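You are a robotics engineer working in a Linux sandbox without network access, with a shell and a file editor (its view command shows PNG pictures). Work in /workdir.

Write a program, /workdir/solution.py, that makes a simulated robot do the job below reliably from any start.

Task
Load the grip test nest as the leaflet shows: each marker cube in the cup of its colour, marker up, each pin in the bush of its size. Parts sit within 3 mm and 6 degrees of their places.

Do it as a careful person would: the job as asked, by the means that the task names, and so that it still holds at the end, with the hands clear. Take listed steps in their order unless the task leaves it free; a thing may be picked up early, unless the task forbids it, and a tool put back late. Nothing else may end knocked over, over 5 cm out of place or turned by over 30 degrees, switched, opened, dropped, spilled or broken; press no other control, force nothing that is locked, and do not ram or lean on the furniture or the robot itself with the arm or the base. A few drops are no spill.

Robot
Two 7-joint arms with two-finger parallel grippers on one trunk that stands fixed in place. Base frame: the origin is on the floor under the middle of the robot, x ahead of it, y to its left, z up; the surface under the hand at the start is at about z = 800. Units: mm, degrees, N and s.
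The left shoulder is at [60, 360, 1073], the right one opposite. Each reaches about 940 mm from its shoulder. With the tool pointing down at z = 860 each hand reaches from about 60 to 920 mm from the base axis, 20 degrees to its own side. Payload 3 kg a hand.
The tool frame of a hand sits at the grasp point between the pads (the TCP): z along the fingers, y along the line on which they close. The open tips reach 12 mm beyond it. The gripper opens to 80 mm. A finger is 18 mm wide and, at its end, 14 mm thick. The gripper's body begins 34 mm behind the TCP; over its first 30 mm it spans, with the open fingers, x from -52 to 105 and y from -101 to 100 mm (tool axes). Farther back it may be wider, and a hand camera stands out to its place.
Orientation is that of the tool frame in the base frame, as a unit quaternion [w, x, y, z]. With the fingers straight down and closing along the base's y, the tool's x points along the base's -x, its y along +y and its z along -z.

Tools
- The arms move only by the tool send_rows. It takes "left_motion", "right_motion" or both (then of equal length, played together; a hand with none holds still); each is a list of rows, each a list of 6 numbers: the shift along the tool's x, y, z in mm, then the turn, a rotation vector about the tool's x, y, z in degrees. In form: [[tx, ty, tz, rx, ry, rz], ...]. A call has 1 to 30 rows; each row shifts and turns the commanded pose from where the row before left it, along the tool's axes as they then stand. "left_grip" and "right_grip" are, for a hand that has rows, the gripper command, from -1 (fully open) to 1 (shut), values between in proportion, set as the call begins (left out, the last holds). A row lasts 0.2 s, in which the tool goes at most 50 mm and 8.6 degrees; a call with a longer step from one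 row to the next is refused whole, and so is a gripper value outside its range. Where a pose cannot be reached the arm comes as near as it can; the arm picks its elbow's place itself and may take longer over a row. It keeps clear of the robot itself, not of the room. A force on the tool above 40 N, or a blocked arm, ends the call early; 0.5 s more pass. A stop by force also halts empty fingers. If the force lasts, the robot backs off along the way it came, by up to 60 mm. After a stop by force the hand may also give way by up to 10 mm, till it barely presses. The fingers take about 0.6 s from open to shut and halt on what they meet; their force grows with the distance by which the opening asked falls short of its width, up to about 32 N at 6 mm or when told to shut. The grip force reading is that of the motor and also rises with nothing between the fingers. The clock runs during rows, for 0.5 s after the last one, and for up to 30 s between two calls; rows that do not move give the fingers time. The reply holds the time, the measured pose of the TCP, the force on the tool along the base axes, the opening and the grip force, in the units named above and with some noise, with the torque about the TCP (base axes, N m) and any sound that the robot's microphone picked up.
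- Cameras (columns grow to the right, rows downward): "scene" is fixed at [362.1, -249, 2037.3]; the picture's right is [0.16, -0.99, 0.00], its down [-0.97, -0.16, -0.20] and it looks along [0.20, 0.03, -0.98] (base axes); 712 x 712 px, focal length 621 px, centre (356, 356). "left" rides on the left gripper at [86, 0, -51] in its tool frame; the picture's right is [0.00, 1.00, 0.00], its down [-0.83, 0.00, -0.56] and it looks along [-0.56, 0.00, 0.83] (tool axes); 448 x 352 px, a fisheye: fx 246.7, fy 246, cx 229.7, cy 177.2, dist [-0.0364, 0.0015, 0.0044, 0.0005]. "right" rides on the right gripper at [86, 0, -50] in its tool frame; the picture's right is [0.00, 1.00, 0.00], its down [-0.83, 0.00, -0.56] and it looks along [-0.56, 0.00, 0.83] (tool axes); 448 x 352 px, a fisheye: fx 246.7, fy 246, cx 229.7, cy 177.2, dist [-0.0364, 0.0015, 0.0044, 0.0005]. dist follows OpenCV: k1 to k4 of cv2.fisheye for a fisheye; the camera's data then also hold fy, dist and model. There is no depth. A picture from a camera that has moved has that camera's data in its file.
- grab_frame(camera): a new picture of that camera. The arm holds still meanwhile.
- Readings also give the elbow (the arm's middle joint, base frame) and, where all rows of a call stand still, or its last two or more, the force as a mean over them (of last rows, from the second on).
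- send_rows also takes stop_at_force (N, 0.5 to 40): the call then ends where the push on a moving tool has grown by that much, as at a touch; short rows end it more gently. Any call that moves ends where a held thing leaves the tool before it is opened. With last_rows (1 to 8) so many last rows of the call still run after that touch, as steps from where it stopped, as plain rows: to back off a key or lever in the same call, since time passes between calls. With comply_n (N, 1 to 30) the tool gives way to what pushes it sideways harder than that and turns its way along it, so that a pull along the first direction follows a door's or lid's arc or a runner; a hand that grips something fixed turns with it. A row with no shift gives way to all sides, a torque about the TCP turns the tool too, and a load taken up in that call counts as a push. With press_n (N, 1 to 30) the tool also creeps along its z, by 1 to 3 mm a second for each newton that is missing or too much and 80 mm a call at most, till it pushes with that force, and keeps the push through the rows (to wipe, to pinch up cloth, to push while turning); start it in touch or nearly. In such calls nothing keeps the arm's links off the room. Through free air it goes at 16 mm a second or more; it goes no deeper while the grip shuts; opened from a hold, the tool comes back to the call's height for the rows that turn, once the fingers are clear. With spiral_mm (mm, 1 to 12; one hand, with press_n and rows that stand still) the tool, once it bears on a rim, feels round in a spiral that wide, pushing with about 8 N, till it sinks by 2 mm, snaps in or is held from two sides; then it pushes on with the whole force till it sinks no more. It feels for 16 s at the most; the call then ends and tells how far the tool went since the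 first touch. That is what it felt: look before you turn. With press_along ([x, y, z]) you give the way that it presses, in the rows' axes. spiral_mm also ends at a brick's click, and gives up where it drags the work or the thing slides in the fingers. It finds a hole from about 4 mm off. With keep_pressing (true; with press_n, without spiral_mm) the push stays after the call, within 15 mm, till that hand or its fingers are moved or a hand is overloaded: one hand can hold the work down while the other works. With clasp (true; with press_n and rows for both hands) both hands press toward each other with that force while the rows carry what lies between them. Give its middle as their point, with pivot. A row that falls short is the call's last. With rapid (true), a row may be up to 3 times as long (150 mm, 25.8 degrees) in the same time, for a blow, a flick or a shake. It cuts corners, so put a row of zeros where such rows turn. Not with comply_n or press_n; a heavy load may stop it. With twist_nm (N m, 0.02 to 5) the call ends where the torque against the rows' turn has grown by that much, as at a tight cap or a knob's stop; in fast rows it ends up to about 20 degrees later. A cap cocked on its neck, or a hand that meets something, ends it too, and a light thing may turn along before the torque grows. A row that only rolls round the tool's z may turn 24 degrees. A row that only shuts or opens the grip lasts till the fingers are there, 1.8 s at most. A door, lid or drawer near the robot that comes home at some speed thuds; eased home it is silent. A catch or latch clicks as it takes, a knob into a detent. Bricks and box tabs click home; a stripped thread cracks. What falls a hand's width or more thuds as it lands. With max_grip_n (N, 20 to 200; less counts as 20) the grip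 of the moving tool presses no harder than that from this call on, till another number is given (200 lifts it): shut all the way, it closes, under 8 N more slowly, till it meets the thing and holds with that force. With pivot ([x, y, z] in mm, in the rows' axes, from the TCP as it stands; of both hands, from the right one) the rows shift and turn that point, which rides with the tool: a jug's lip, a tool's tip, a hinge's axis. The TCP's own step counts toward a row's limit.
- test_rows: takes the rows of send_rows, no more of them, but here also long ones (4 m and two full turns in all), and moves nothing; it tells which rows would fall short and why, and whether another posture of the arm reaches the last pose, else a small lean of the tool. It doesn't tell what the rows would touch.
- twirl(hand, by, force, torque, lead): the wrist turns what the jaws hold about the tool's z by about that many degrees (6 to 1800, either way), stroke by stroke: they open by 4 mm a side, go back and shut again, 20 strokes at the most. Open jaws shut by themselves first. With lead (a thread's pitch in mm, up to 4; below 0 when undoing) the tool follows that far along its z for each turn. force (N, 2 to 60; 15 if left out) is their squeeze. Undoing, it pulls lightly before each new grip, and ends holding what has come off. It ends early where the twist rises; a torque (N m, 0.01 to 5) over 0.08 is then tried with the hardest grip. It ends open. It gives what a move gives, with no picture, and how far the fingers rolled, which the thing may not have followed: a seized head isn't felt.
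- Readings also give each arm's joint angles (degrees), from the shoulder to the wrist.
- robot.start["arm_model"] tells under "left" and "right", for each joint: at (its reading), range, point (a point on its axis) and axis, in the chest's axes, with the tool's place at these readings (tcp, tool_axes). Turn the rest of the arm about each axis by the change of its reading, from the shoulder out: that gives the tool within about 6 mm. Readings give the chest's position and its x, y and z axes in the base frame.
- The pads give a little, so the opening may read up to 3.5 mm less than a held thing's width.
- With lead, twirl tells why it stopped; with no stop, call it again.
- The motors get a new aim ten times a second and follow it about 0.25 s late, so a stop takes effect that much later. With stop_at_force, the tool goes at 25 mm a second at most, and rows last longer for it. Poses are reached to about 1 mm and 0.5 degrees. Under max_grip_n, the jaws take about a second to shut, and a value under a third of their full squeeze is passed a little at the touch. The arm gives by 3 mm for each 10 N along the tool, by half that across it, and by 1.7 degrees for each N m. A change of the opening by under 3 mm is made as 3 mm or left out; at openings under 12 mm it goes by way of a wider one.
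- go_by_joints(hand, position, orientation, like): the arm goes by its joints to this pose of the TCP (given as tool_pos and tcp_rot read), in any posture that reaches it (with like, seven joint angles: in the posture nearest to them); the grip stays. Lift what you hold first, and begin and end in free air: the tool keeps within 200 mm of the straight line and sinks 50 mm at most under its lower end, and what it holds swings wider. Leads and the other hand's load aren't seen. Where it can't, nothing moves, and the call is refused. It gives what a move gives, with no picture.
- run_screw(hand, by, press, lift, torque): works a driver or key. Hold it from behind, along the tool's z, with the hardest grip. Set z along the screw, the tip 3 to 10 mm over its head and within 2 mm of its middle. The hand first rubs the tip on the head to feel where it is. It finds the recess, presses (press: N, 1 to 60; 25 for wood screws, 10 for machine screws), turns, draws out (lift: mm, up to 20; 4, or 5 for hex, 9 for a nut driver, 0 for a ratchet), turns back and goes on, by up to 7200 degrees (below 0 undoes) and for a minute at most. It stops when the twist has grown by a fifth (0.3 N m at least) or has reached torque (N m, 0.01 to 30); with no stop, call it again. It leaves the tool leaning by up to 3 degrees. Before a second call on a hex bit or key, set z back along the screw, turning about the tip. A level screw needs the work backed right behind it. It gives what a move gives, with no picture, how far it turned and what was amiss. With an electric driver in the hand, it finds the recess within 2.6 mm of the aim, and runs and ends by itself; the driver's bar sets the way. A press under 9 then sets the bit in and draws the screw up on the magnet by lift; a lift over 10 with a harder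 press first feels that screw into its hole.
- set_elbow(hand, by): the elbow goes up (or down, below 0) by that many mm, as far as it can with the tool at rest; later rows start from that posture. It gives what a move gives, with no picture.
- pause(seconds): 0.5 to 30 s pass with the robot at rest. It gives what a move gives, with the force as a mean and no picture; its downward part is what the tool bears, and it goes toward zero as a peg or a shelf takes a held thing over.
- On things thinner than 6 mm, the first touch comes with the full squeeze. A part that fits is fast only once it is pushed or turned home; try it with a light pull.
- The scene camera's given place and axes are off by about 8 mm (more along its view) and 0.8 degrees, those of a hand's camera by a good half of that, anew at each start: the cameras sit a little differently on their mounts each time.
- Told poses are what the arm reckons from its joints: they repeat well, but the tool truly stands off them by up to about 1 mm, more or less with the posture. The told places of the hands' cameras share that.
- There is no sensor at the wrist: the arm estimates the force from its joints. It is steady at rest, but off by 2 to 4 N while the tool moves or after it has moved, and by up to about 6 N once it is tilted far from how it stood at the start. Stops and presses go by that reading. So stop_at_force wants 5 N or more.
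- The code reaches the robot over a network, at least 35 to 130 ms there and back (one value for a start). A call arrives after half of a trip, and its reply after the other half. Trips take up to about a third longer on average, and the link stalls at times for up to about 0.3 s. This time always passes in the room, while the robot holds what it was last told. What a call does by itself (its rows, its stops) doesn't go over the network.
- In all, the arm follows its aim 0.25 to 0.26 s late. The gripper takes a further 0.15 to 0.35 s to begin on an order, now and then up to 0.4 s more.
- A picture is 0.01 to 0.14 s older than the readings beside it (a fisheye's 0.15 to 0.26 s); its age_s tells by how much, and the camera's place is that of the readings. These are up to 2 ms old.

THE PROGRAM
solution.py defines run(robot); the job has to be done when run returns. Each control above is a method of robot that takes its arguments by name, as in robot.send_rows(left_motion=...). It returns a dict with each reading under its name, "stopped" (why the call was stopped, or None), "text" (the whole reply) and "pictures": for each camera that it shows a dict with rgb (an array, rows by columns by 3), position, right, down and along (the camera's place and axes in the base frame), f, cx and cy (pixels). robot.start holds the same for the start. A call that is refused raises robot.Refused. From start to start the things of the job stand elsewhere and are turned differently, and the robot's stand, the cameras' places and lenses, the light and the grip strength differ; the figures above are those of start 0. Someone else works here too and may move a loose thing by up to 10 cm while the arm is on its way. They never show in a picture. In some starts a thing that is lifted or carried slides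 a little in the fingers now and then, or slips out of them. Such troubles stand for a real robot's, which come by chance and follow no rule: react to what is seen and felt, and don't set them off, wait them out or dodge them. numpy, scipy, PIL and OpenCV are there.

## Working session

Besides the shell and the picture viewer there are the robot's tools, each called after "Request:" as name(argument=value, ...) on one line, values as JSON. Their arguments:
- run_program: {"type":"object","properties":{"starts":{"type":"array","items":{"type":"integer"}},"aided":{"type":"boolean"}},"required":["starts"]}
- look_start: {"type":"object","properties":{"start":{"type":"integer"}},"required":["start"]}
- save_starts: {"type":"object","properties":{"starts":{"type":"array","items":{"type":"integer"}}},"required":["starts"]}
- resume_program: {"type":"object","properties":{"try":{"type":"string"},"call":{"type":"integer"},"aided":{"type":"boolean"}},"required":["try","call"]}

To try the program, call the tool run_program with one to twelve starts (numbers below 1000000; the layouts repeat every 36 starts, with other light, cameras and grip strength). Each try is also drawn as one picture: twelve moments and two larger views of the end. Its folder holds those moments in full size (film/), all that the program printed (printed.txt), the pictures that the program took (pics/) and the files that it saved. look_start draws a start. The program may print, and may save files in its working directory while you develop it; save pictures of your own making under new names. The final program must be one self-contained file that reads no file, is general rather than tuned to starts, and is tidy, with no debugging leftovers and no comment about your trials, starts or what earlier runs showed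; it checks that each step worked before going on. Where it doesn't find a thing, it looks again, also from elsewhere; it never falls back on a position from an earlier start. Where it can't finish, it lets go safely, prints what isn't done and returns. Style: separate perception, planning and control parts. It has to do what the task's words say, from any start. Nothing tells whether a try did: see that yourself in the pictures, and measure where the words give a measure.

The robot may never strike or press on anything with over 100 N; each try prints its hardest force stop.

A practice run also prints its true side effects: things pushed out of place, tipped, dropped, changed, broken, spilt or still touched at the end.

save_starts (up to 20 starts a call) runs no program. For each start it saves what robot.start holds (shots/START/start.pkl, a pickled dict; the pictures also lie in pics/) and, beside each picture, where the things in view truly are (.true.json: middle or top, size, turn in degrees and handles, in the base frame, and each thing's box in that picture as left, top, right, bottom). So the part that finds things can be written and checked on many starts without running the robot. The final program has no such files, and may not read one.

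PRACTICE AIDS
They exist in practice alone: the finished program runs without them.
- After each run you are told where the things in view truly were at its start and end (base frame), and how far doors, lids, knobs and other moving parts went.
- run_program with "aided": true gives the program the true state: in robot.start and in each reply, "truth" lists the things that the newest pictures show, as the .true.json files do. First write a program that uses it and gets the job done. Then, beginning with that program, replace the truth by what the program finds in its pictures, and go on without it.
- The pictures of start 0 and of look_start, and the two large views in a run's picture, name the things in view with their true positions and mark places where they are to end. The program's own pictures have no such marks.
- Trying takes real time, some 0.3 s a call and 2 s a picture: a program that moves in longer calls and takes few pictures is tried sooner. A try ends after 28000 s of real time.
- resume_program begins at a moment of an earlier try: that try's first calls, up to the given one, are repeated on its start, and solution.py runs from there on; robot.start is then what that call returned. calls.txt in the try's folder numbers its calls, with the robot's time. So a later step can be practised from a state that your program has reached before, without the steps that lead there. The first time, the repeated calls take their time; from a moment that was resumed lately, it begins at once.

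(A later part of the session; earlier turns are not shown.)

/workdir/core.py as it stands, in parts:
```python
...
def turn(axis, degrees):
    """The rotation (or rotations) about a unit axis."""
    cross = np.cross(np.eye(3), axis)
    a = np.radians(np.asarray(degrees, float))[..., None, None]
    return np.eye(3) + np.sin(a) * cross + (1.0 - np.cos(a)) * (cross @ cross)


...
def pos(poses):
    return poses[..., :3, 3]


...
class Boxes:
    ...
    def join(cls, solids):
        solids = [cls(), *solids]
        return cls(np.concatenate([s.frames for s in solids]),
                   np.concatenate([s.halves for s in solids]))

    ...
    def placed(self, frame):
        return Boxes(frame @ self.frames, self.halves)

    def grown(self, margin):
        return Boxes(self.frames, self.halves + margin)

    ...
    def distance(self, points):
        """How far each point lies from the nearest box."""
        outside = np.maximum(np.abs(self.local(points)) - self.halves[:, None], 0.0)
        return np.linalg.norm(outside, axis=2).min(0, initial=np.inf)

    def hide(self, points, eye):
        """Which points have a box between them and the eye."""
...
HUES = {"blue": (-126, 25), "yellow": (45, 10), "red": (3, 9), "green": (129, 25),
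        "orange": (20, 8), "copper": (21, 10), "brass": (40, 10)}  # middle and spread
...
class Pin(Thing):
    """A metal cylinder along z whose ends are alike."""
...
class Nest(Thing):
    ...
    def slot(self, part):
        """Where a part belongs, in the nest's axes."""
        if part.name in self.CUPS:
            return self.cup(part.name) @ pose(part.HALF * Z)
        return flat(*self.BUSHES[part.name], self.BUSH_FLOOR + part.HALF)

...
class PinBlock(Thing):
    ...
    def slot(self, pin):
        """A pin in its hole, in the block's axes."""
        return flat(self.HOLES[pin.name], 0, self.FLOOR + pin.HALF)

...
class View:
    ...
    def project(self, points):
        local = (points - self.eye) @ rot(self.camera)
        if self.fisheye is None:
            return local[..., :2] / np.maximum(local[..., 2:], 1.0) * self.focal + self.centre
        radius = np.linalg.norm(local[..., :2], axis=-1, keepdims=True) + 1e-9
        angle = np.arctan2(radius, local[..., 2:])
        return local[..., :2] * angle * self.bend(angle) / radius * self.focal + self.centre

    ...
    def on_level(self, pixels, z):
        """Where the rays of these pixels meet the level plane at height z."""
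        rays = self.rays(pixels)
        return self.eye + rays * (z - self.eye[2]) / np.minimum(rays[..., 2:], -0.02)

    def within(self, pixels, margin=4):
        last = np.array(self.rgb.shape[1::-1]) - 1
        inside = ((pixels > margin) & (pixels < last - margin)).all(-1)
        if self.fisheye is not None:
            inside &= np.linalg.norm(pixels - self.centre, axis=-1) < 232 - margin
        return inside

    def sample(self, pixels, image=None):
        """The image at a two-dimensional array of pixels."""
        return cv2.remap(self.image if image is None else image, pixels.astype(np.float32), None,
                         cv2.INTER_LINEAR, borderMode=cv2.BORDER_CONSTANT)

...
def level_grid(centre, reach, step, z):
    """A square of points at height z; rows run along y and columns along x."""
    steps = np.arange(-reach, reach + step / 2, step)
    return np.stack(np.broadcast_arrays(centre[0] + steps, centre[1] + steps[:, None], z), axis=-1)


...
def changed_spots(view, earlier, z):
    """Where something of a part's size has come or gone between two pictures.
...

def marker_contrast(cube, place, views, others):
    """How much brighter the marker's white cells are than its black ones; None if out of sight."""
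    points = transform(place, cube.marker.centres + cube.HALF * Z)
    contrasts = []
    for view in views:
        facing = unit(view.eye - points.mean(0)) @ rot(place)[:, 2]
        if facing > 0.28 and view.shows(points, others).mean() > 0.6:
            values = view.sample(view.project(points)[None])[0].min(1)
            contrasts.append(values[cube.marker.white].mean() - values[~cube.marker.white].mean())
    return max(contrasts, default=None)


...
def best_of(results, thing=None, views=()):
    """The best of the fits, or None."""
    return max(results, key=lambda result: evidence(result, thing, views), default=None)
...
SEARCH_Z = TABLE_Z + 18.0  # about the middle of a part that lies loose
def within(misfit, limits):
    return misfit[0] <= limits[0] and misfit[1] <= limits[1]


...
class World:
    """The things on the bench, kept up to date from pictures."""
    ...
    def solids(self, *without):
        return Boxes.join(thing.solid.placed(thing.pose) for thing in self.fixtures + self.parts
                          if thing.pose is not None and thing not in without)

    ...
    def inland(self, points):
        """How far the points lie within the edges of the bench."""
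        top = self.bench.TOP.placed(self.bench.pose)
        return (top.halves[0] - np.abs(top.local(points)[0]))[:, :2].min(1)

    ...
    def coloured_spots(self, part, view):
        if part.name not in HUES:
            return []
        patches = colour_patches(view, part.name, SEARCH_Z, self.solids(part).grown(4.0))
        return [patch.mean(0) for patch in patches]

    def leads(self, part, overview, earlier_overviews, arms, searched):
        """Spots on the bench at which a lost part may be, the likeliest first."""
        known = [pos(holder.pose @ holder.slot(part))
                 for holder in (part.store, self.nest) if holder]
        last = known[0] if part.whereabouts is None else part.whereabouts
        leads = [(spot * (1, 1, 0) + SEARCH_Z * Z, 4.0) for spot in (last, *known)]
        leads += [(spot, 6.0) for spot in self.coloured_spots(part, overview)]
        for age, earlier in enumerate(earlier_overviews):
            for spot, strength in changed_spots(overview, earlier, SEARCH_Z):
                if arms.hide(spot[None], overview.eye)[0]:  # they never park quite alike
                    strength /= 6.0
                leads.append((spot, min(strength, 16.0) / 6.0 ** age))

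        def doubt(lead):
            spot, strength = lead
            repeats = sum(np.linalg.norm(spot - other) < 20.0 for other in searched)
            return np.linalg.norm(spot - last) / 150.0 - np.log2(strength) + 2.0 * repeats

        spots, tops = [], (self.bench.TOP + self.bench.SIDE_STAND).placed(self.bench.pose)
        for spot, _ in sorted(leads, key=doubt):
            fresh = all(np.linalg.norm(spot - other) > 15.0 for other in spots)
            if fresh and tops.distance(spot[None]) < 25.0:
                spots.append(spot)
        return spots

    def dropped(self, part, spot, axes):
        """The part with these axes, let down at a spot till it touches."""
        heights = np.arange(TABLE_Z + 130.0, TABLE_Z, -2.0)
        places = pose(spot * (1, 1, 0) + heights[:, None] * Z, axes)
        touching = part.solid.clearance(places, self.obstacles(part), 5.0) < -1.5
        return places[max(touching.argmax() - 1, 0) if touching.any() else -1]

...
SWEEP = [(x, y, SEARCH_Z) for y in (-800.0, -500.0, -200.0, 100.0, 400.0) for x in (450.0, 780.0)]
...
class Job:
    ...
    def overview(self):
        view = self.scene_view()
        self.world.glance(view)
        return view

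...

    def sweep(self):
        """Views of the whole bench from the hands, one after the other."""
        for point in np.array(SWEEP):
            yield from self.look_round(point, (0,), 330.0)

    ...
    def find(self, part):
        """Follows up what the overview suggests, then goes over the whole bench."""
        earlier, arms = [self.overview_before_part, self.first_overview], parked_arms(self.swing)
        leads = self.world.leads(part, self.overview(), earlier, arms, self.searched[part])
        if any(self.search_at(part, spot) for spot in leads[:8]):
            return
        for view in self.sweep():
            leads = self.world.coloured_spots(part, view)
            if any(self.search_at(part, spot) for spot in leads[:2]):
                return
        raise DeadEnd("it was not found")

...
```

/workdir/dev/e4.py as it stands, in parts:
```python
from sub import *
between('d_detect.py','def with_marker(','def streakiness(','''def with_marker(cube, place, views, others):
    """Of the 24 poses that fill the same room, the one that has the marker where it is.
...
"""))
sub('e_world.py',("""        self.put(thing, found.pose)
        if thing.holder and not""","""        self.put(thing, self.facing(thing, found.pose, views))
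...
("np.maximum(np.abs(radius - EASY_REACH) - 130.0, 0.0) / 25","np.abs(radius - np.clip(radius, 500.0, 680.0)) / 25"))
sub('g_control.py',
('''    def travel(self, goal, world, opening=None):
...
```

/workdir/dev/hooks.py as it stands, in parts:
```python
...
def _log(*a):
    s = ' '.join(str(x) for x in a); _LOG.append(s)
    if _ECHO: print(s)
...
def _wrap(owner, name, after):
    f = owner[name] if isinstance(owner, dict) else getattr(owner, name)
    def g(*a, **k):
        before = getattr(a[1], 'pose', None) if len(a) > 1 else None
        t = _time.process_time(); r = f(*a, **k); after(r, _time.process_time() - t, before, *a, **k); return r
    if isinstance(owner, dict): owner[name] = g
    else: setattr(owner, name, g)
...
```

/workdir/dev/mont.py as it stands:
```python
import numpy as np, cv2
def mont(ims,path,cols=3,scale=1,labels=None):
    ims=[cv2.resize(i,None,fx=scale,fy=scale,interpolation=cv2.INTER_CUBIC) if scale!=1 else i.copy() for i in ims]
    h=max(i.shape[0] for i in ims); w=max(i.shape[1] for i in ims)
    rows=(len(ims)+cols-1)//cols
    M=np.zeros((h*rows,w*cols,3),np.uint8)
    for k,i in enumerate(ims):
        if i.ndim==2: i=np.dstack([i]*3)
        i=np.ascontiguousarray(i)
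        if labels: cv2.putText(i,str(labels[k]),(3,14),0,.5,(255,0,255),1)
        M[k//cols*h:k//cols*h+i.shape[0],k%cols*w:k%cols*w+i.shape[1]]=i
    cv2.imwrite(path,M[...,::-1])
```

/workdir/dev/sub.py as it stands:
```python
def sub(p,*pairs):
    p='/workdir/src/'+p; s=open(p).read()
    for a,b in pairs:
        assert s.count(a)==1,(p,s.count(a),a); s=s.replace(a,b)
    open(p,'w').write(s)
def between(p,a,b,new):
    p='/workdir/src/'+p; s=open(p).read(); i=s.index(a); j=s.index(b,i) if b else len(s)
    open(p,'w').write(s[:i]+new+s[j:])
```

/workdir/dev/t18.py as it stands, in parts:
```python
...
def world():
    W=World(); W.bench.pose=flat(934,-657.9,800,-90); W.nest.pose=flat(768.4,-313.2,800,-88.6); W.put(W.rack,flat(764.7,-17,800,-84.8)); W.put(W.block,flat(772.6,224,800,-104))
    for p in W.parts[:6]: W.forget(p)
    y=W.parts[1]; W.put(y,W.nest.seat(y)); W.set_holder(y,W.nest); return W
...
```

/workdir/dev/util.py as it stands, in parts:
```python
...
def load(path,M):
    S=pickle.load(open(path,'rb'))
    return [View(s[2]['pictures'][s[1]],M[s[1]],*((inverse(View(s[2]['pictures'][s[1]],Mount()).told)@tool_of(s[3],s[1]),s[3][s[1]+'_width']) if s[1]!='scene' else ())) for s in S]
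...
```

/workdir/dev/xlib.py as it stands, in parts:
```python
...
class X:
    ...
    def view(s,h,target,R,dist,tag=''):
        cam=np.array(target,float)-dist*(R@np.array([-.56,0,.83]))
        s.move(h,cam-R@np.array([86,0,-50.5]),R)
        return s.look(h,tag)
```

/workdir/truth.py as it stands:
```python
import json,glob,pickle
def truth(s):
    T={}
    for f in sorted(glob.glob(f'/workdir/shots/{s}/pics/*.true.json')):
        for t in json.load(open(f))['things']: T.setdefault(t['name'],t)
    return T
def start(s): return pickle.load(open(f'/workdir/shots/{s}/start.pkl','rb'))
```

View /workdir/v/a.png

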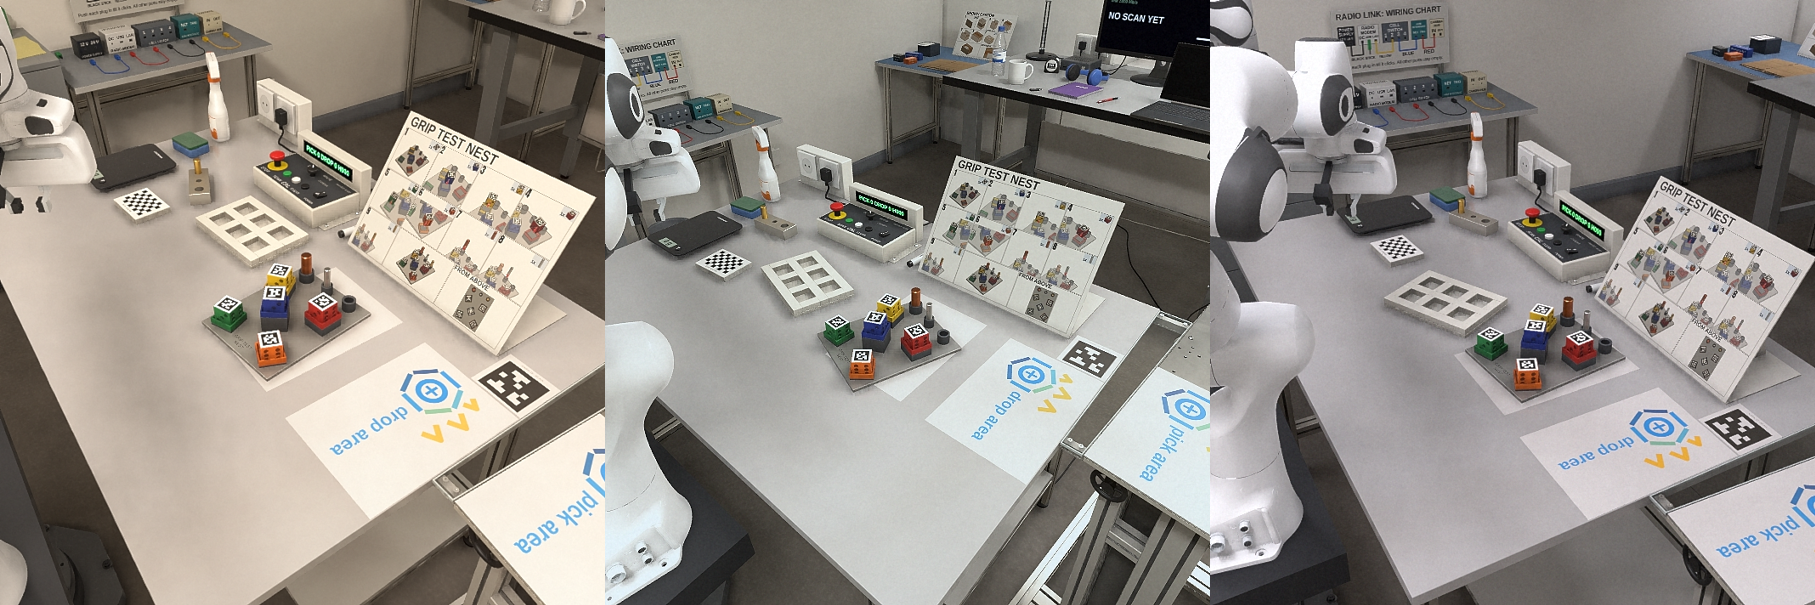

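```bash
cd /workdir/dev && cat > streaks2.py <<'E'
from util import *
import time
def streaky_spots(view, z):
    centre, found = view.on_level(view.centre, z), []
    for heading in range(0, 180, 9):
        grid = centre + level_grid((0, 0), 270.0, 1.5, 0.0) @ turn(Z, heading).T
        pixels = view.project(grid)
        across, along = np.abs(np.gradient(view.sample(pixels).mean(2)))
        streaks = cv2.blur(np.clip(across - along,-CL,CL) * view.within(pixels, 6), (37, 11))
        score = streaks - np.maximum(np.maximum(np.roll(streaks, 36, 1), np.roll(streaks, -36, 1)), 0)
        peaks = (score == cv2.dilate(score, np.ones((21, 41)))) & (score > 0.004)
        found += zip(grid[peaks], score[peaks])
    out=[]
    for p,s in sorted(found,key=lambda e:-e[1]):
        if all(np.linalg.norm(p-q)>25 for q,_ in out): out.append((p,s))
    return out
D=pickle.load(open('/tmp/steel.pkl','rb')); R={**pickle.load(open('/tmp/steel_r0.pkl','rb')),**pickle.load(open('/tmp/steel_r1.pkl','rb'))}
for CL in (0.06,0.3):
  print('clip',CL)
  for i in (14,16,17,18,26,28,30,31,33):
    n,k,W,vs,spot,txt=D[i]; p=W.parts[6]
    for v in vs: v.image=v.image.astype(np.float32)
    b=best_of(R[i],p,vs); row=[]
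    for v in vs:
        t=time.time(); S=streaky_spots(v,807.); true=v.on_level(v.project(pos(b.pose)),807.)
        known=W.solids(p); S2=[(q,s) for q,s in S if W.inland(q[None])[0]>0 and not known.grown(-8).hide(q[None],v.eye)[0]]
        f=lambda S:next(('%d(%.0f)'%(r,s*1000) for r,(q,s) in enumerate(S) if np.linalg.norm(q-true)<22),'-')
        row.append('%s/%s top %.0f'%(f(S),f(S2),1000*S2[0][1]))
    print(i,' | '.join(row),'%.1fs'%(time.time()-t))
E
export OMP_NUM_THREADS=1 OPENBLAS_NUM_THREADS=1; timeout 500 python streaks2.py
```

```text
clip 0.06
14 1(42)/0(42) top 42 | 0(46)/0(46) top 46 | 3(36)/2(36) top 40 1.6s
16 0(35)/0(35) top 35 | 6(29)/4(29) top 33 | 22(21)/9(21) top 33 1.1s
17 0(46)/0(46) top 46 | 0(34)/0(34) top 34 | 0(35)/0(35) top 35 1.7s
18 4(32)/- top 33 | 2(37)/- top 38 | 2(32)/- top 35 1.4s
26 1(32)/- top 34 | 2(32)/- top 37 | 0(47)/- top 47 0.8s
28 0(41)/0(41) top 41 | 2(44)/1(44) top 47 | 0(52)/0(52) top 52 1.9s
30 7(38)/2(38) top 43 | 9(34)/5(34) top 41 | 5(40)/2(40) top 48 1.7s
31 0(36)/- top 36 | 1(38)/- top 32 | 2(38)/- top 49 1.7s
33 0(48)/- top 38 | 0(46)/- top 45 | 1(39)/- top 29 1.9s
clip 0.3
14 0(89)/0(89) top 89 | 1(99)/0(99) top 99 | 0(90)/0(90) top 90 1.4s
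16 1(64)/1(64) top 65 | 21(42)/7(42) top 69 | 39(21)/15(21) top 71 1.8s
17 1(70)/0(70) top 70 | 3(58)/3(58) top 66 | 3(61)/0(61) top 61 1.9s
18 3(58)/- top 47 | 1(65)/- top 60 | 4(54)/- top 69 1.6s
26 5(51)/- top 63 | 8(51)/- top 66 | 0(97)/- top 78 2.0s
28 0(81)/0(81) top 81 | 1(82)/0(82) top 82 | 0(104)/0(104) top 104 1.8s
30 12(59)/1(59) top 73 | 15(60)/5(60) top 70 | 0(93)/0(93) top 93 1.8s
31 6(46)/- top 57 | 0(76)/- top 37 | 4(56)/- top 67 1.9s
33 1(127)/- top 91 | 2(113)/- top 74 | 13(68)/- top 77 1.9s
```

```bash
cd /workdir && cat > /tmp/ed.py <<'E'
import sys; sys.path.insert(0,'/workdir/dev')
from sub import *
D,W,C='d_detect.py','e_world.py','g_control.py'
sub(D,('''def marker_contrast(cube''','''def streaky_spots(view, z):
    """Points at height z where a view shows parallel lines as long as a pin, the clearest first."""
    step = 1.5
    grid = level_grid(view.on_level(view.centre, z), 300.0, step, z)
    pixels, offsets = view.project(grid), level_grid((0, 0), Pin.HALF, step, 0.0)
    slopes = np.gradient(view.sample(pixels).mean(2), axis=(1, 0)) * view.within(pixels, 6)
    score = 0.0
    for axes in turn(Z, np.arange(0, 180, 9)):
        along, across = np.abs(np.tensordot(axes.T[:2, :2], slopes, 1))
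        outline = (np.abs(offsets @ axes) < (28.0, 8.0, 1.0)).all(2)
        streaks = cv2.filter2D(np.clip(across - along, -0.06, 0.06), -1, outline / outline.sum())
        shift = np.round(54.0 * axes[1::-1, 0] / step).astype(int)
        beyond = np.maximum(np.roll(streaks, shift, (0, 1)), np.roll(streaks, -shift, (0, 1)))
        score = np.maximum(score, streaks - np.maximum(beyond, 0.0))
    peaks = (score == cv2.dilate(score, np.ones((31, 31)))) & (score > 0.02)
    return grid[peaks][np.argsort(-score[peaks])]


def marker_contrast(cube'''))
between(W,'    def leads(self','    def dropped(self','''    def usual_places(self, part):
        """Where a part was last, and where it belongs before and after the job."""
        slots = [pos(holder.pose @ holder.slot(part)) for holder in (part.store, self.nest) if holder]
        return [slots[0] if part.whereabouts is None else part.whereabouts, *slots]

    def ranked(self, part, leads, searched):
        """The spots of leads, given with their strengths, on the bench and the likeliest first."""
        last = self.usual_places(part)[0]

        def doubt(lead):
            spot, strength = lead
            repeats = sum(np.linalg.norm(spot - other) < 20.0 for other in searched)
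            return np.linalg.norm(spot - last) / 150.0 - np.log2(strength) + 2.0 * repeats

        spots, tops = [], (self.bench.TOP + self.bench.SIDE_STAND).placed(self.bench.pose)
        for spot, _ in sorted(leads, key=doubt):
            fresh = all(np.linalg.norm(spot - other) > 15.0 for other in spots)
            if fresh and tops.distance(spot[None]) < 25.0:
                spots.append(spot)
        return spots

    def leads(self, part, overview, earlier_overviews, arms, searched):
        """Spots at which a lost part may be, from pictures of the whole bench."""
        leads = [(spot * (1, 1, 0) + SEARCH_Z * Z, 4.0) for spot in self.usual_places(part)]
        leads += [(spot, 6.0) for spot in self.coloured_spots(part, overview)]
        for age, earlier in enumerate(earlier_overviews):
            for spot, strength in changed_spots(overview, earlier, SEARCH_Z):
                if arms.hide(spot[None], overview.eye)[0]:  # they never park quite alike
                    strength /= 6.0
                leads.append((spot, min(strength, 16.0) / 6.0 ** age))
        return self.ranked(part, leads, searched)

    def close_leads(self, part, view, searched):
        """Spots at which a lost part may be, from a hand's view."""
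        coloured = part.name in HUES
        spots = self.coloured_spots(part, view) if coloured else streaky_spots(view, SEARCH_Z)
        return self.ranked(part, [(spot, 1 / rank) for rank, spot in enumerate(spots, 1)], searched)

''')
sub(C,('''    def sweep(self):
        """Views of the whole bench from the hands, one after the other."""
        for point in np.array(SWEEP):
''','''    def sweep(self, first=SWEEP[0]):
        """Views of the whole bench from the hands, outward from a first point."""
        for point in sorted(np.array(SWEEP), key=lambda point: np.linalg.norm(point - first)):
'''),
('''        for view in self.sweep():
            leads = self.world.coloured_spots(part, view)
''','''        for view in self.sweep(leads[0]):
            leads = self.world.close_leads(part, view, self.searched[part])
'''))
E
python /tmp/ed.py && ./build.sh dev && awk 'length>100' core.py; cd dev; cat > streaks3.py <<'E'
from util import *
import time
D=pickle.load(open('/tmp/steel.pkl','rb')); R={**pickle.load(open('/tmp/steel_r0.pkl','rb')),**pickle.load(open('/tmp/steel_r1.pkl','rb'))}
rng=np.random.default_rng(0)
for i in (14,16,17,18,26,28,30,31,33):
    n,k,W,vs,spot,txt=D[i]; p=W.parts[6]
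    for v in vs: v.image=v.image.astype(np.float32)
    b=best_of(R[i],p,vs); row=[]
    for v in vs:
        t=time.time(); S=streaky_spots(v,SEARCH_Z); t=time.time()-t; true=v.on_level(v.project(pos(b.pose)),SEARCH_Z)
        p.whereabouts=true+turn(Z,rng.uniform(0,360))@X*100+100*Z
        f=lambda S:next((r for r,q in enumerate(S) if np.linalg.norm(q-true)<22),'-')
        row.append('%s/%s of %d'%(f(S),f(W.close_leads(p,v,[])),len(S)))
    print(i,' | '.join(row),'%.1fs'%t)
E
export OMP_NUM_THREADS=1 OPENBLAS_NUM_THREADS=1; timeout 500 python streaks3.py
```

```text
        slots = [pos(holder.pose @ holder.slot(part)) for holder in (part.store, self.nest) if holder]
14 1/0 of 26 | 0/0 of 27 | 1/1 of 25 0.3s
16 0/0 of 21 | 1/1 of 32 | 12/7 of 22 0.7s
17 0/0 of 25 | 1/0 of 32 | 2/0 of 25 0.6s
18 2/2 of 23 | 1/1 of 33 | 3/2 of 26 0.4s
26 6/4 of 28 | 6/4 of 21 | 2/1 of 28 0.6s
28 1/0 of 42 | 0/0 of 30 | 0/0 of 32 0.7s
30 4/1 of 38 | 6/3 of 35 | 5/3 of 33 0.6s
31 2/1 of 31 | 3/1 of 22 | 2/1 of 23 0.6s
33 0/0 of 40 | 1/0 of 43 | 4/3 of 32 0.6s
```

```bash
cd /workdir && python - <<'E'
import sys; sys.path.insert(0,'/workdir/dev')
from sub import *
sub('e_world.py',('''        slots = [pos(holder.pose @ holder.slot(part)) for holder in (part.store, self.nest) if holder]
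''','''        holders = filter(None, (part.store, self.nest))
        slots = [pos(holder.pose @ holder.slot(part)) for holder in holders]
'''))
sub('g_control.py',('for spot in leads[:2]):','for spot in leads[:3]):'))
E
cat > dev/blind.py <<'E'

# ---- the overview gives no leads (practice only) ----
_SEED = 11
_P = {'copper': 0.0, 'steel': 1.0, 'brass': 0.5, 'blue': 0.0, 'green': 0.0, 'orange': 0.0, 'red': 0.0, 'yellow': 0.0}
def _few(w, part, *a):
    spot = part.whereabouts * (1, 1, 0) + SEARCH_Z * Z + (-70, 70, 0); _log('   LEADS blind', spot)
    return [spot]
World.leads = _few
_wrap(World, 'close_leads', lambda r, t, b, *a: _log('   LEADS close', [x[:2].round().tolist() for x in r[:4]]))
E
./build.sh dev "dev/drops2.py dev/blind.py" && awk 'length>100' core.py
```

```text
(no output)
```

Request:
run_program(starts=[19,18,3])

```text
start 19: the program ran to its end; ended at 883 s after 504 calls; force stops 0; side effects: none; picture: runs/026_start19/film.png
truly, at the start (base frame, mm): grip test nest middle [665.0, -198.0, 827.0], turned -97.0 degrees; blue marker cube middle [757.0, -695.0, 819.0], turned -93.0 degrees; green marker cube middle [611.0, 49.0, 827.0], turned -92.0 degrees; orange marker cube middle [677.0, 46.0, 827.0], turned -92.0 degrees; red marker cube middle [613.0, 115.0, 827.0], turned -93.0 degrees; yellow marker cube middle [679.0, 112.0, 827.0], turned -93.0 degrees; copper pin middle [793.0, 267.0, 836.0], turned -97.0 degrees; steel pin middle [798.0, 309.0, 836.0], turned -97.0 degrees; brass pin middle [804.0, 351.0, 836.0], turned -97.0 degrees; chequered calibration board middle [605.0, 335.0, 807.0], turned -86.0 degrees; parts scale tare button middle [564.0, 485.0, 819.0], slid to -0.0 (shut 0.0, open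 2.0); blank sheet middle [692.0, -228.0, 800.0], its own corners [[543.0, -123.0, 800.0], [543.0, -333.0, 800.0], [840.0, -333.0, 800.0], [840.0, -123.0, 800.0]], 100% lying open; cube rack middle [644.0, 47.0, 811.0], turned -92.0 degrees; parts scale middle [650.0, 540.0, 809.0], turned -90.0 degrees; pin block middle [798.0, 309.0, 815.0], turned -97.0 degrees
truly, at the end (base frame, mm): grip test nest middle [664.0, -198.0, 827.0], turned -96.0 degrees; blue marker cube middle [638.0, -195.0, 861.0], turned -52.0 degrees; green marker cube middle [584.0, -127.0, 831.0], turned -81.0 degrees; orange marker cube middle [571.0, -249.0, 831.0], turned -127.0 degrees; red marker cube middle [692.0, -262.0, 845.0], turned -97.0 degrees; yellow marker cube middle [706.0, -141.0, 845.0], turned -66.0 degrees; copper pin middle [772.0, -149.0, 838.0], turned 158.0 degrees; steel pin middle [633.0, -2.0, 852.0], turned -97.0 degrees; brass pin middle [758.0, -269.0, 838.0], turned -162.0 degrees; parts scale tare button middle [564.0, 485.0, 819.0], slid to -0.0 (shut 0.0, open 2.0)
truly, parts that move: parts scale tare button slides from 0 (shut) to 2 (open) mm: -0 at the start, -0 to -0 on the way, -0 at the end; clamp wheel turns from 0 (shut) to 360 (open) degrees: 350 at the start, 350 to 350 on the way, 350 at the end; console power switch turns from -12 (shut) to 12 (open) degrees: 12 at the start, 12 to 12 on the way, 12 at the end; calibrate button slides from 0 (shut) to 3 (open) mm: -0 at the start, -0 to -0 on the way, -0 at the end; clear button slides from 0 (shut) to 3 (open) mm: -0 at the start, -0 to -0 on the way, -0 at the end; scan button slides from 0 (shut) to 3 (open) mm: -0 at the start, -0 to -0 on the way, -0 at the end; red stop button slides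 from 0 (shut) to 8 (open) mm: 0 at the start, 0 to 0 on the way, 0 at the end; camera dial turns from -45 (shut) to 45 (open) degrees: -45 at the start, -45 to -45 on the way, -45 at the end
steel: it slipped out of the fingers
steel: no hand can take it where it lies
steel: no hand can take it where it lies
steel: no hand can take it where it lies
brass: it slipped out of the fingers
Not done. Not in the nest: steel.

start 18: the program ran to its end; ended at 2597 s after 1301 calls; force stops 0; side effects: none; picture: runs/026_start18/film.png
truly, at the start (base frame, mm): grip test nest middle [648.0, -411.0, 827.0], turned -112.0 degrees; blue marker cube middle [707.0, -895.0, 819.0], turned -93.0 degrees; green marker cube middle [668.0, -88.0, 827.0], turned -101.0 degrees; orange marker cube middle [733.0, -101.0, 827.0], turned -101.0 degrees; red marker cube middle [681.0, -24.0, 827.0], turned -102.0 degrees; yellow marker cube middle [746.0, -37.0, 827.0], turned -102.0 degrees; copper pin middle [771.0, 73.0, 836.0], turned -100.0 degrees; steel pin middle [778.0, 114.0, 836.0], turned -100.0 degrees; brass pin middle [785.0, 155.0, 836.0], turned -100.0 degrees; blank sheet middle [642.0, -428.0, 800.0], its own corners [[493.0, -323.0, 800.0], [493.0, -533.0, 800.0], [790.0, -533.0, 800.0], [790.0, -323.0, 800.0]], 100% lying open; chequered calibration board middle [555.0, 135.0, 807.0], turned -86.0 degrees; parts scale tare button middle [514.0, 285.0, 819.0], slid to -0.0 (shut 0.0, open 2.0); pin block middle [778.0, 114.0, 815.0], turned -100.0 degrees; parts scale middle [600.0, 340.0, 809.0], turned -90.0 degrees; cube rack middle [701.0, -95.0, 811.0], turned -101.0 degrees; red stop button middle [885.0, 45.0, 870.0], slid to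 0.0 (shut 0.0, open 8.0)
truly, at the end (base frame, mm): grip test nest middle [647.0, -411.0, 827.0], turned -112.0 degrees; blue marker cube middle [623.0, -402.0, 861.0], turned -67.0 degrees; green marker cube middle [589.0, -323.0, 831.0], turned -97.0 degrees; orange marker cube middle [544.0, -435.0, 831.0], turned -142.0 degrees; red marker cube middle [657.0, -481.0, 845.0], turned -112.0 degrees; yellow marker cube middle [702.0, -367.0, 845.0], turned -82.0 degrees; copper pin middle [764.0, -393.0, 838.0], turned -142.0 degrees; steel pin middle [771.0, -326.0, 830.0], turned -98.0 degrees; brass pin middle [695.0, -506.0, 817.0], turned 153.0 degrees; pin block middle [778.0, 114.0, 815.0], turned -100.0 degrees; chequered calibration board middle [555.0, 135.0, 807.0], turned -86.0 degrees; red stop button middle [885.0, 45.0, 870.0], slid to 0.0 (shut 0.0, open 8.0); scan button middle [878.0, -10.0, 852.0], slid to -0.0 (shut 0.0, open 3.0); parts scale tare button middle [515.0, 284.0, 819.0], slid to -0.0 (shut 0.0, open 2.0); parts scale middle [600.0, 340.0, 809.0], turned -90.0 degrees; calibrate button middle [878.0, -48.0, 852.0], slid to -0.0 (shut 0.0, open 3.0)
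truly, parts that move: parts scale tare button slides from 0 (shut) to 2 (open) mm: -0 at the start, -0 to -0 on the way, -0 at the end; red stop button slides from 0 (shut) to 8 (open) mm: 0 at the start, 0 to 0 on the way, 0 at the end; clamp wheel turns from 0 (shut) to 360 (open) degrees: 350 at the start, 350 to 350 on the way, 350 at the end; console power switch turns from -12 (shut) to 12 (open) degrees: 12 at the start, 12 to 12 on the way, 12 at the end; clear button slides from 0 (shut) to 3 (open) mm: -0 at the start, -0 to -0 on the way, -0 at the end; calibrate button slides from 0 (shut) to 3 (open) mm: -0 at the start, -0 to -0 on the way, -0 at the end; scan button slides from 0 (shut) to 3 (open) mm: -0 at the start, -0 to -0 on the way, -0 at the end; camera dial turns from -45 (shut) to 45 (open) degrees: -45 at the start, -45 to -45 on the way, -45 at the end
steel: it slipped out of the fingers
steel: the fingers did not close on it squarely
steel: the fingers did not close on it squarely
steel: no hand can take it where it lies
steel: the fingers met something on the way down
steel: the fingers did not close on it squarely
steel: the fingers did not close on it squarely
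steel: the fingers did not close on it squarely
steel: the fingers met something on the way down
steel: the fingers did not close on it squarely
steel: the fingers did not close on it squarely
steel: the fingers did not close on it squarely
steel: no hand can take it where it lies
steel: no hand can take it where it lies
brass: it slipped out of the fingers
brass: it was not found
lution.py", line 2496, in run
    try: _run(rec)
         ~~~~^^^^^
  File "solution.py", line 2440, in run
    Job(robot).run()
    ~~~~~~~~~~~~~~^^
  File "solution.py", line 2428, in run
    self.load_all()
    ~~~~~~~~~~~~~^^
  File "solution.py", line 2406, in load_all
    step(part)
    ~~~~^^^^^^
  File "solution.py", line 2242, in find
    for view in self.sweep(leads[0]):
                ~~~~~~~~~~^^^^^^^^^^
  File "solution.py", line 2207, in sweep
    yield from self.look_round(point, (0,), 330.0)
               ~~~~~~~~~~~~~~~^^^^^^^^^^^^^^^^^^^^
  File "solution.py", line 2200, in look_round
    self.arms[hand].travel(vantage, self.world, opening=80.0)
    ~~~~~~~~~~~~~~~~~~~~~~^^^^^^^^^^^^^^^^^^^^^^^^^^^^^^^^^^^
  File "solution.py", line 2531, in _faulty
    return _travel(self, goal, world, opening, onward)
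  File "solution.py", line 2059, in travel
    if self.reaches([*path, *onward]):
       ~~~~~~~~~~~~^^^^^^^^^^^^^^^^^^
  File "solution.py", line 2042, in reaches
    return "fall short" not in self.call("test_rows", **{f"{self.hand}_motion": rows})["text"]
                               ~~~~~~~~~^^^^^^^^^^^^^^^^^^^^^^^^^^^^^^^^^^^^^^^^^^^^^^
  File "solution.py", line 2000, in call
    return getattr(self.robot, control)(**arguments)
           ~~~~~~~^^^^^^^^^^^^^^^^^^^^^
  File "solution.py", line 2537, in _capped
    if len(s.calls) > 1300: raise RuntimeError('too long')
                            ^^^^^^^^^^^^^^^^^^^^^^^^^^^^^^
RuntimeError: too long

start 3: the program ran to its end; ended at 660 s after 359 calls; force stops 0; side effects: none; picture: runs/026_start3/film.png
truly, at the start (base frame, mm): grip test nest middle [650.0, -341.0, 827.0], turned -61.0 degrees; blue marker cube middle [757.0, -795.0, 819.0], turned -93.0 degrees; green marker cube middle [602.0, 13.0, 827.0], turned -112.0 degrees; orange marker cube middle [663.0, -12.0, 827.0], turned -112.0 degrees; red marker cube middle [627.0, 74.0, 827.0], turned -113.0 degrees; yellow marker cube middle [688.0, 49.0, 827.0], turned -113.0 degrees; copper pin middle [753.0, 198.0, 836.0], turned -89.0 degrees; steel pin middle [753.0, 240.0, 836.0], turned -89.0 degrees; brass pin middle [752.0, 282.0, 836.0], turned -89.0 degrees; blank sheet middle [692.0, -328.0, 800.0], its own corners [[543.0, -223.0, 800.0], [543.0, -433.0, 800.0], [840.0, -433.0, 800.0], [840.0, -223.0, 800.0]], 100% lying open; chequered calibration board middle [605.0, 235.0, 807.0], turned -86.0 degrees; parts scale tare button middle [564.0, 385.0, 819.0], slid to -0.0 (shut 0.0, open 2.0); pin block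 middle [753.0, 240.0, 815.0], turned -89.0 degrees; cube rack middle [633.0, 0.0, 811.0], turned -112.0 degrees; drop area sheet middle [687.0, -601.0, 800.0], its own corners [[538.0, -496.0, 800.0], [538.0, -706.0, 800.0], [835.0, -706.0, 800.0], [835.0, -496.0, 800.0]], 100% lying open; parts scale middle [650.0, 440.0, 809.0], turned -90.0 degrees
truly, at the end (base frame, mm): grip test nest middle [650.0, -341.0, 827.0], turned -62.0 degrees; blue marker cube middle [628.0, -353.0, 861.0], turned -16.0 degrees; green marker cube middle [545.0, -329.0, 831.0], turned -46.0 degrees; orange marker cube middle [604.0, -436.0, 831.0], turned -92.0 degrees; red marker cube middle [710.0, -377.0, 845.0], turned -62.0 degrees; yellow marker cube middle [652.0, -270.0, 845.0], turned -32.0 degrees; copper pin middle [711.0, -240.0, 838.0], turned 163.0 degrees; steel pin middle [740.0, -292.0, 838.0], turned 36.0 degrees; brass pin middle [769.0, -345.0, 838.0], turned 176.0 degrees
truly, parts that move: parts scale tare button slides from 0 (shut) to 2 (open) mm: -0 at the start, -0 to -0 on the way, -0 at the end; console power switch turns from -12 (shut) to 12 (open) degrees: 12 at the start, 12 to 12 on the way, 12 at the end; scan button slides from 0 (shut) to 3 (open) mm: -0 at the start, -0 to -0 on the way, -0 at the end; calibrate button slides from 0 (shut) to 3 (open) mm: -0 at the start, -0 to -0 on the way, -0 at the end; red stop button slides from 0 (shut) to 8 (open) mm: 0 at the start, 0 to 0 on the way, 0 at the end; clear button slides from 0 (shut) to 3 (open) mm: -0 at the start, -0 to -0 on the way, -0 at the end; clamp wheel turns from 0 (shut) to 360 (open) degrees: 350 at the start, 350 to 350 on the way, 350 at the end
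steel: it slipped out of the fingers
brass: it slipped out of the fingers
All parts are in the nest.
```

```bash
cd /workdir && for s in 19 18 3; do echo == $s; grep -E "INJECT|DISCOVER|LEADS|SETBACK|PLAN (steel|brass)|sight steel" runs/026_start$s/log.txt | sed -n '/INJECT/,$p' | sed -E 's/ +/ /g' | cut -c1-130 | head -$([ $s = 18 ] && echo 75 || echo 28); done
```

```text
== 19
INJECT drop steel rack [635.3 1.2 942.2]
SETBACK it slipped out of the fingers
 LEADS blind [565.7 70.7 818. ]
 DISCOVER steel [565.7 70.7 818. ] 3 False None 12.3s
 LEADS close [[479.0, -162.0], [740.0, 114.0], [545.0, -177.0], [680.0, -147.0]]
 DISCOVER steel [ 479.28 -162.04 818. ] 3 False None 10.4s
 DISCOVER steel [740.28 113.96 818. ] 3 False None 11.7s
 DISCOVER steel [ 545.28 -177.04 818. ] 3 False None 12.6s
 LEADS close [[1028.0, 323.0], [606.0, -151.0], [623.0, 272.0], [953.0, -156.0]]
 DISCOVER steel [1027.98 322.63 818. ] 3 True [1044.55 325.78 801.06] y141.0 t90.0 m0.71 None 11.1s
PLAN steel none 0.1s
 LEADS blind [974.55 395.78 818. ]
 DISCOVER steel [974.55 395.78 818. ] 3 False None 10.6s
 LEADS close [[1073.0, 438.0], [1069.0, 609.0], [653.0, 324.0], [1024.0, 331.0]]
 DISCOVER steel [1073.5 437.92 818. ] 3 True [1082.71 445.69 915.77] y-2.6 t89.8 m0.81 None 3.9s
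PLAN steel none 0.2s
PLAN steel none 0.2s
PLAN steel none 0.2s
PLAN steel none 0.1s
PLAN steel none 0.1s
PLAN steel none 0.1s
PLAN steel none 0.1s
PLAN steel none 0.1s
 LEADS blind [1012.71 515.69 818. ]
 DISCOVER steel [1012.71 515.69 818. ] 3 True [1074.32 527.71 928.71] y29.6 t94.3 m0.72 None 10.3s
PLAN steel none 0.1s
 LEADS blind [1004.32 597.71 818. ]
 DISCOVER steel [1004.32 597.71 818. ] 3 True [942.38 607.54 947.7 ] y78.1 t101.2 m0.40 None 3.2s
== 18
INJECT drop steel nestside [ 773.5 -325.2 942.6]
SETBACK it slipped out of the fingers
 LEADS blind [ 703.6 -254.9 818. ]
 DISCOVER steel [ 703.6 -254.9 818. ] 3 False None 11.5s
 LEADS close [[651.0, -429.0], [897.0, -343.0], [1080.0, 50.0], [697.0, -388.0]]
 DISCOVER steel [ 650.57 -428.56 818. ] 3 False None 12.5s
 DISCOVER steel [ 896.57 -343.06 818. ] 3 True [ 912.49 -346.7 927.42] y-38.7 t58.9 m0.58 None 10.8s
PLAN steel right cost 29.8 open 18 0.4s
 sight steel 1 [ 913.04 -346.62 927.4 ] y-38.2 t58.7 m0.47 n24 d [ 0.55 0.08 -0.01 0.09 0.32 0.53] 0.1s
SETBACK the fingers did not close on it squarely
 LEADS blind [ 843.04 -276.62 818. ]
 DISCOVER steel [ 843.04 -276.62 818. ] 3 True [ 856.3 -312.85 809.02] y179.5 t90.0 m0.62 None 12.5s
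PLAN steel right cost 54.6 open 65 0.9s
 sight steel 1 [ 858.88 -311.07 806.55] y179.4 t90.0 m0.62 n40 d [ 2.58 1.78 -2.46 -0.03 0. -0.03] 0.1s
SETBACK the fingers did not close on it squarely
 LEADS blind [ 788.88 -241.07 818. ]
 DISCOVER steel [ 788.88 -241.07 818. ] 3 True [ 767.61 -187.91 800.72] y168.1 t90.0 m0.58 None 10.8s
PLAN steel none 1.9s
 LEADS blind [ 697.61 -117.91 818. ]
 DISCOVER steel [ 697.61 -117.91 818. ] 3 False None 11.4s
 LEADS close [[1082.0, 53.0], [609.0, 101.0], [1082.0, -40.0], [870.0, -138.0]]
 DISCOVER steel [1081.78 52.61 818. ] 3 False None 9.9s
 DISCOVER steel [609.28 100.61 818. ] 3 True [593.63 131.13 813.32] y3.5 t90.0 m0.79 None 1.1s
PLAN steel none 3.2s
PLAN steel none 3.1s
PLAN steel none 3.1s
PLAN steel none 3.0s
PLAN steel none 2.8s
PLAN steel none 3.0s
PLAN steel none 2.8s
PLAN steel none 3.1s
 LEADS blind [523.63 201.13 818. ]
 DISCOVER steel [523.63 201.13 818. ] 3 True [534.88 185.5 811.46] y94.3 t90.0 m0.48 None 10.9s
PLAN steel left cost 46.0 open 18 2.5s
 sight steel 1 [536.28 185.79 811.32] y93.0 t90.0 m0.49 n13 d [ 1.4 0.29 -0.14 -0. 0.03 -1.23] 0.1s
SETBACK the fingers met something on the way down
 LEADS blind [466.28 255.79 818. ]
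 DISCOVER steel [466.28 255.79 818. ] 3 False None 11.1s
 LEADS close [[555.0, 193.0], [689.0, 331.0], [513.0, 118.0], [510.0, 142.0]]
 DISCOVER steel [555.18 193.44 818. ] 3 True [550.17 196.4 807.04] y-87.4 t90.0 m0.47 None 10.8s
PLAN steel right cost 54.4 open 65 2.4s
 sight steel 1 none 0.0s
 LEADS blind [480.17 266.4 818. ]
 DISCOVER steel [480.17 266.4 818. ] 3 True [487.35 296.89 813.67] y0.1 t90.1 m0.55 None 11.4s
PLAN steel right cost 54.1 open 72 2.6s
 sight steel 1 [486.94 296.82 813.67] y-0.3 t90.0 m0.47 n31 d [-0.41 -0.08 0. -0.05 0. -0.39] 0.0s
SETBACK the fingers did not close on it squarely
 LEADS blind [416.94 366.82 818. ]
 DISCOVER steel [416.94 366.82 818. ] 3 False None 11.1s
 LEADS close [[493.0, 369.0], [553.0, 193.0], [688.0, 331.0], [658.0, 225.0]]
 DISCOVER steel [492.98 368.62 818. ] 3 True [495.84 336.95 816.69] y-0.5 t90.0 m0.80 None 1.2s
PLAN steel left cost 54.8 open 65 2.7s
 sight steel 1 [495.05 339.67 817.93] y-0.5 t90.0 m0.69 n44 d [-0.8 2.72 1.24 -0.04 0. 0.06] 0.1s
SETBACK the fingers did not close on it squarely
 LEADS blind [425.05 409.67 818. ]
 DISCOVER steel [425.05 409.67 818. ] 3 False None 10.9s
 LEADS close [[688.0, 332.0], [553.0, 194.0], [501.0, 338.0], [528.0, 338.0]]
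 DISCOVER steel [688.42 331.7 818. ] 3 True [701.45 331.27 818.44] y0.3 t90.1 m0.55 None 9.7s
PLAN steel none 1.8s
 LEADS blind [631.45 401.27 818. ]
 DISCOVER steel [631.45 401.27 818. ] 3 True [609.47 429.16 814.2 ] y-90.6 t90.0 m0.54 None 9.9s
PLAN steel left cost 55.1 open 65 1.7s
 sight steel 1 [608.43 429.98 814.1 ] y-90.7 t90.0 m0.48 n19 d [-1.04 0.81 -0.1 0. 0.01 -0.04] 0.1s
SETBACK the fingers did not close on it squarely
 LEADS blind [538.43 499.98 818. ]
 DISCOVER steel [538.43 499.98 818. ] 3 False None 10.4s
 LEADS close [[553.0, 193.0], [661.0, 226.0], [512.0, 123.0], [527.0, 337.0]]
 DISCOVER steel [552.82 193.48 818. ] 3 True [562.84 197.15 806.29] y92.1 t94.1 m0.65 None 11.5s
PLAN steel right cost 59.1 open 65 2.5s
 sight steel 1 none 0.0s
 LEADS blind [492.84 267.15 818. ]
 DISCOVER steel [492.84 267.15 818. ] 3 True [500.34 285.5 810.72] y8.1 t105.2 m0.71 None 10.6s
PLAN steel left cost 50.8 open 18 1.9s
 sight steel 1 [500.06 286.06 814.13] y8.7 t105.2 m0.49 n21 d [-0.28 0.56 3.41 0.02 -0.16 0.6 ] 0.1s
SETBACK the fingers met something on the way down
== 3
INJECT drop steel nestside [ 632.2 -490.1 944.5]
SETBACK it slipped out of the fingers
 LEADS blind [ 562.4 -420.5 818. ]
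 DISCOVER steel [ 562.4 -420.5 818. ] 3 False None 13.1s
 LEADS close [[531.0, -718.0], [591.0, -512.0], [699.0, -692.0], [708.0, -412.0]]
 DISCOVER steel [ 530.71 -717.91 818. ] 3 False None 10.5s
 DISCOVER steel [ 590.71 -512.41 818. ] 3 True [ 605.01 -517.01 807.88] y-47.2 t90.0 m0.83 None 1.7s
PLAN steel right cost 20.6 open 25 0.2s
 sight steel 1 [ 605.14 -517.17 807.57] y-46.1 t90.1 m0.72 n52 d [ 0.12 -0.16 -0.32 0.06 -0.07 1.07] 0.1s
PLAN steel right cost 0.2 open 25 0.7s
 sight steel 1 [ 540.08 -177.93 829.57] y75.4 t0.1 m0.82 n58 d [ 0.08 2.07 -0.43 0.06 -0.1 -0. ] 0.1s
 sight steel 1 [ 739.11 -290.61 838. ] y88.0 t0.0 m0.85 n41 d [ 0.09 0.06 0.03 0. -0. 0. ] 0.0s
PLAN brass left cost 10.3 open 29 0.4s
INJECT drop brass block [702.9 264.8 908. ]
SETBACK it slipped out of the fingers
 LEADS blind [632.8 335. 818. ]
 DISCOVER brass [632.8 335. 818. ] 3 True [683.19 338.43 808.42] y-112.6 t90.0 m0.94 None 1.2s
PLAN brass left cost 60.5 open 22 2.3s
PLAN brass right cost 19.5 open 29 0.5s
PLAN brass right cost 0.1 open 29 0.7s
 sight steel 2 [ 739.98 -291.65 837.99] y88.1 t0.0 m0.85 n78 d [ 0.56 0.35 -0. -0. -0. -0. ] 0.1s
```

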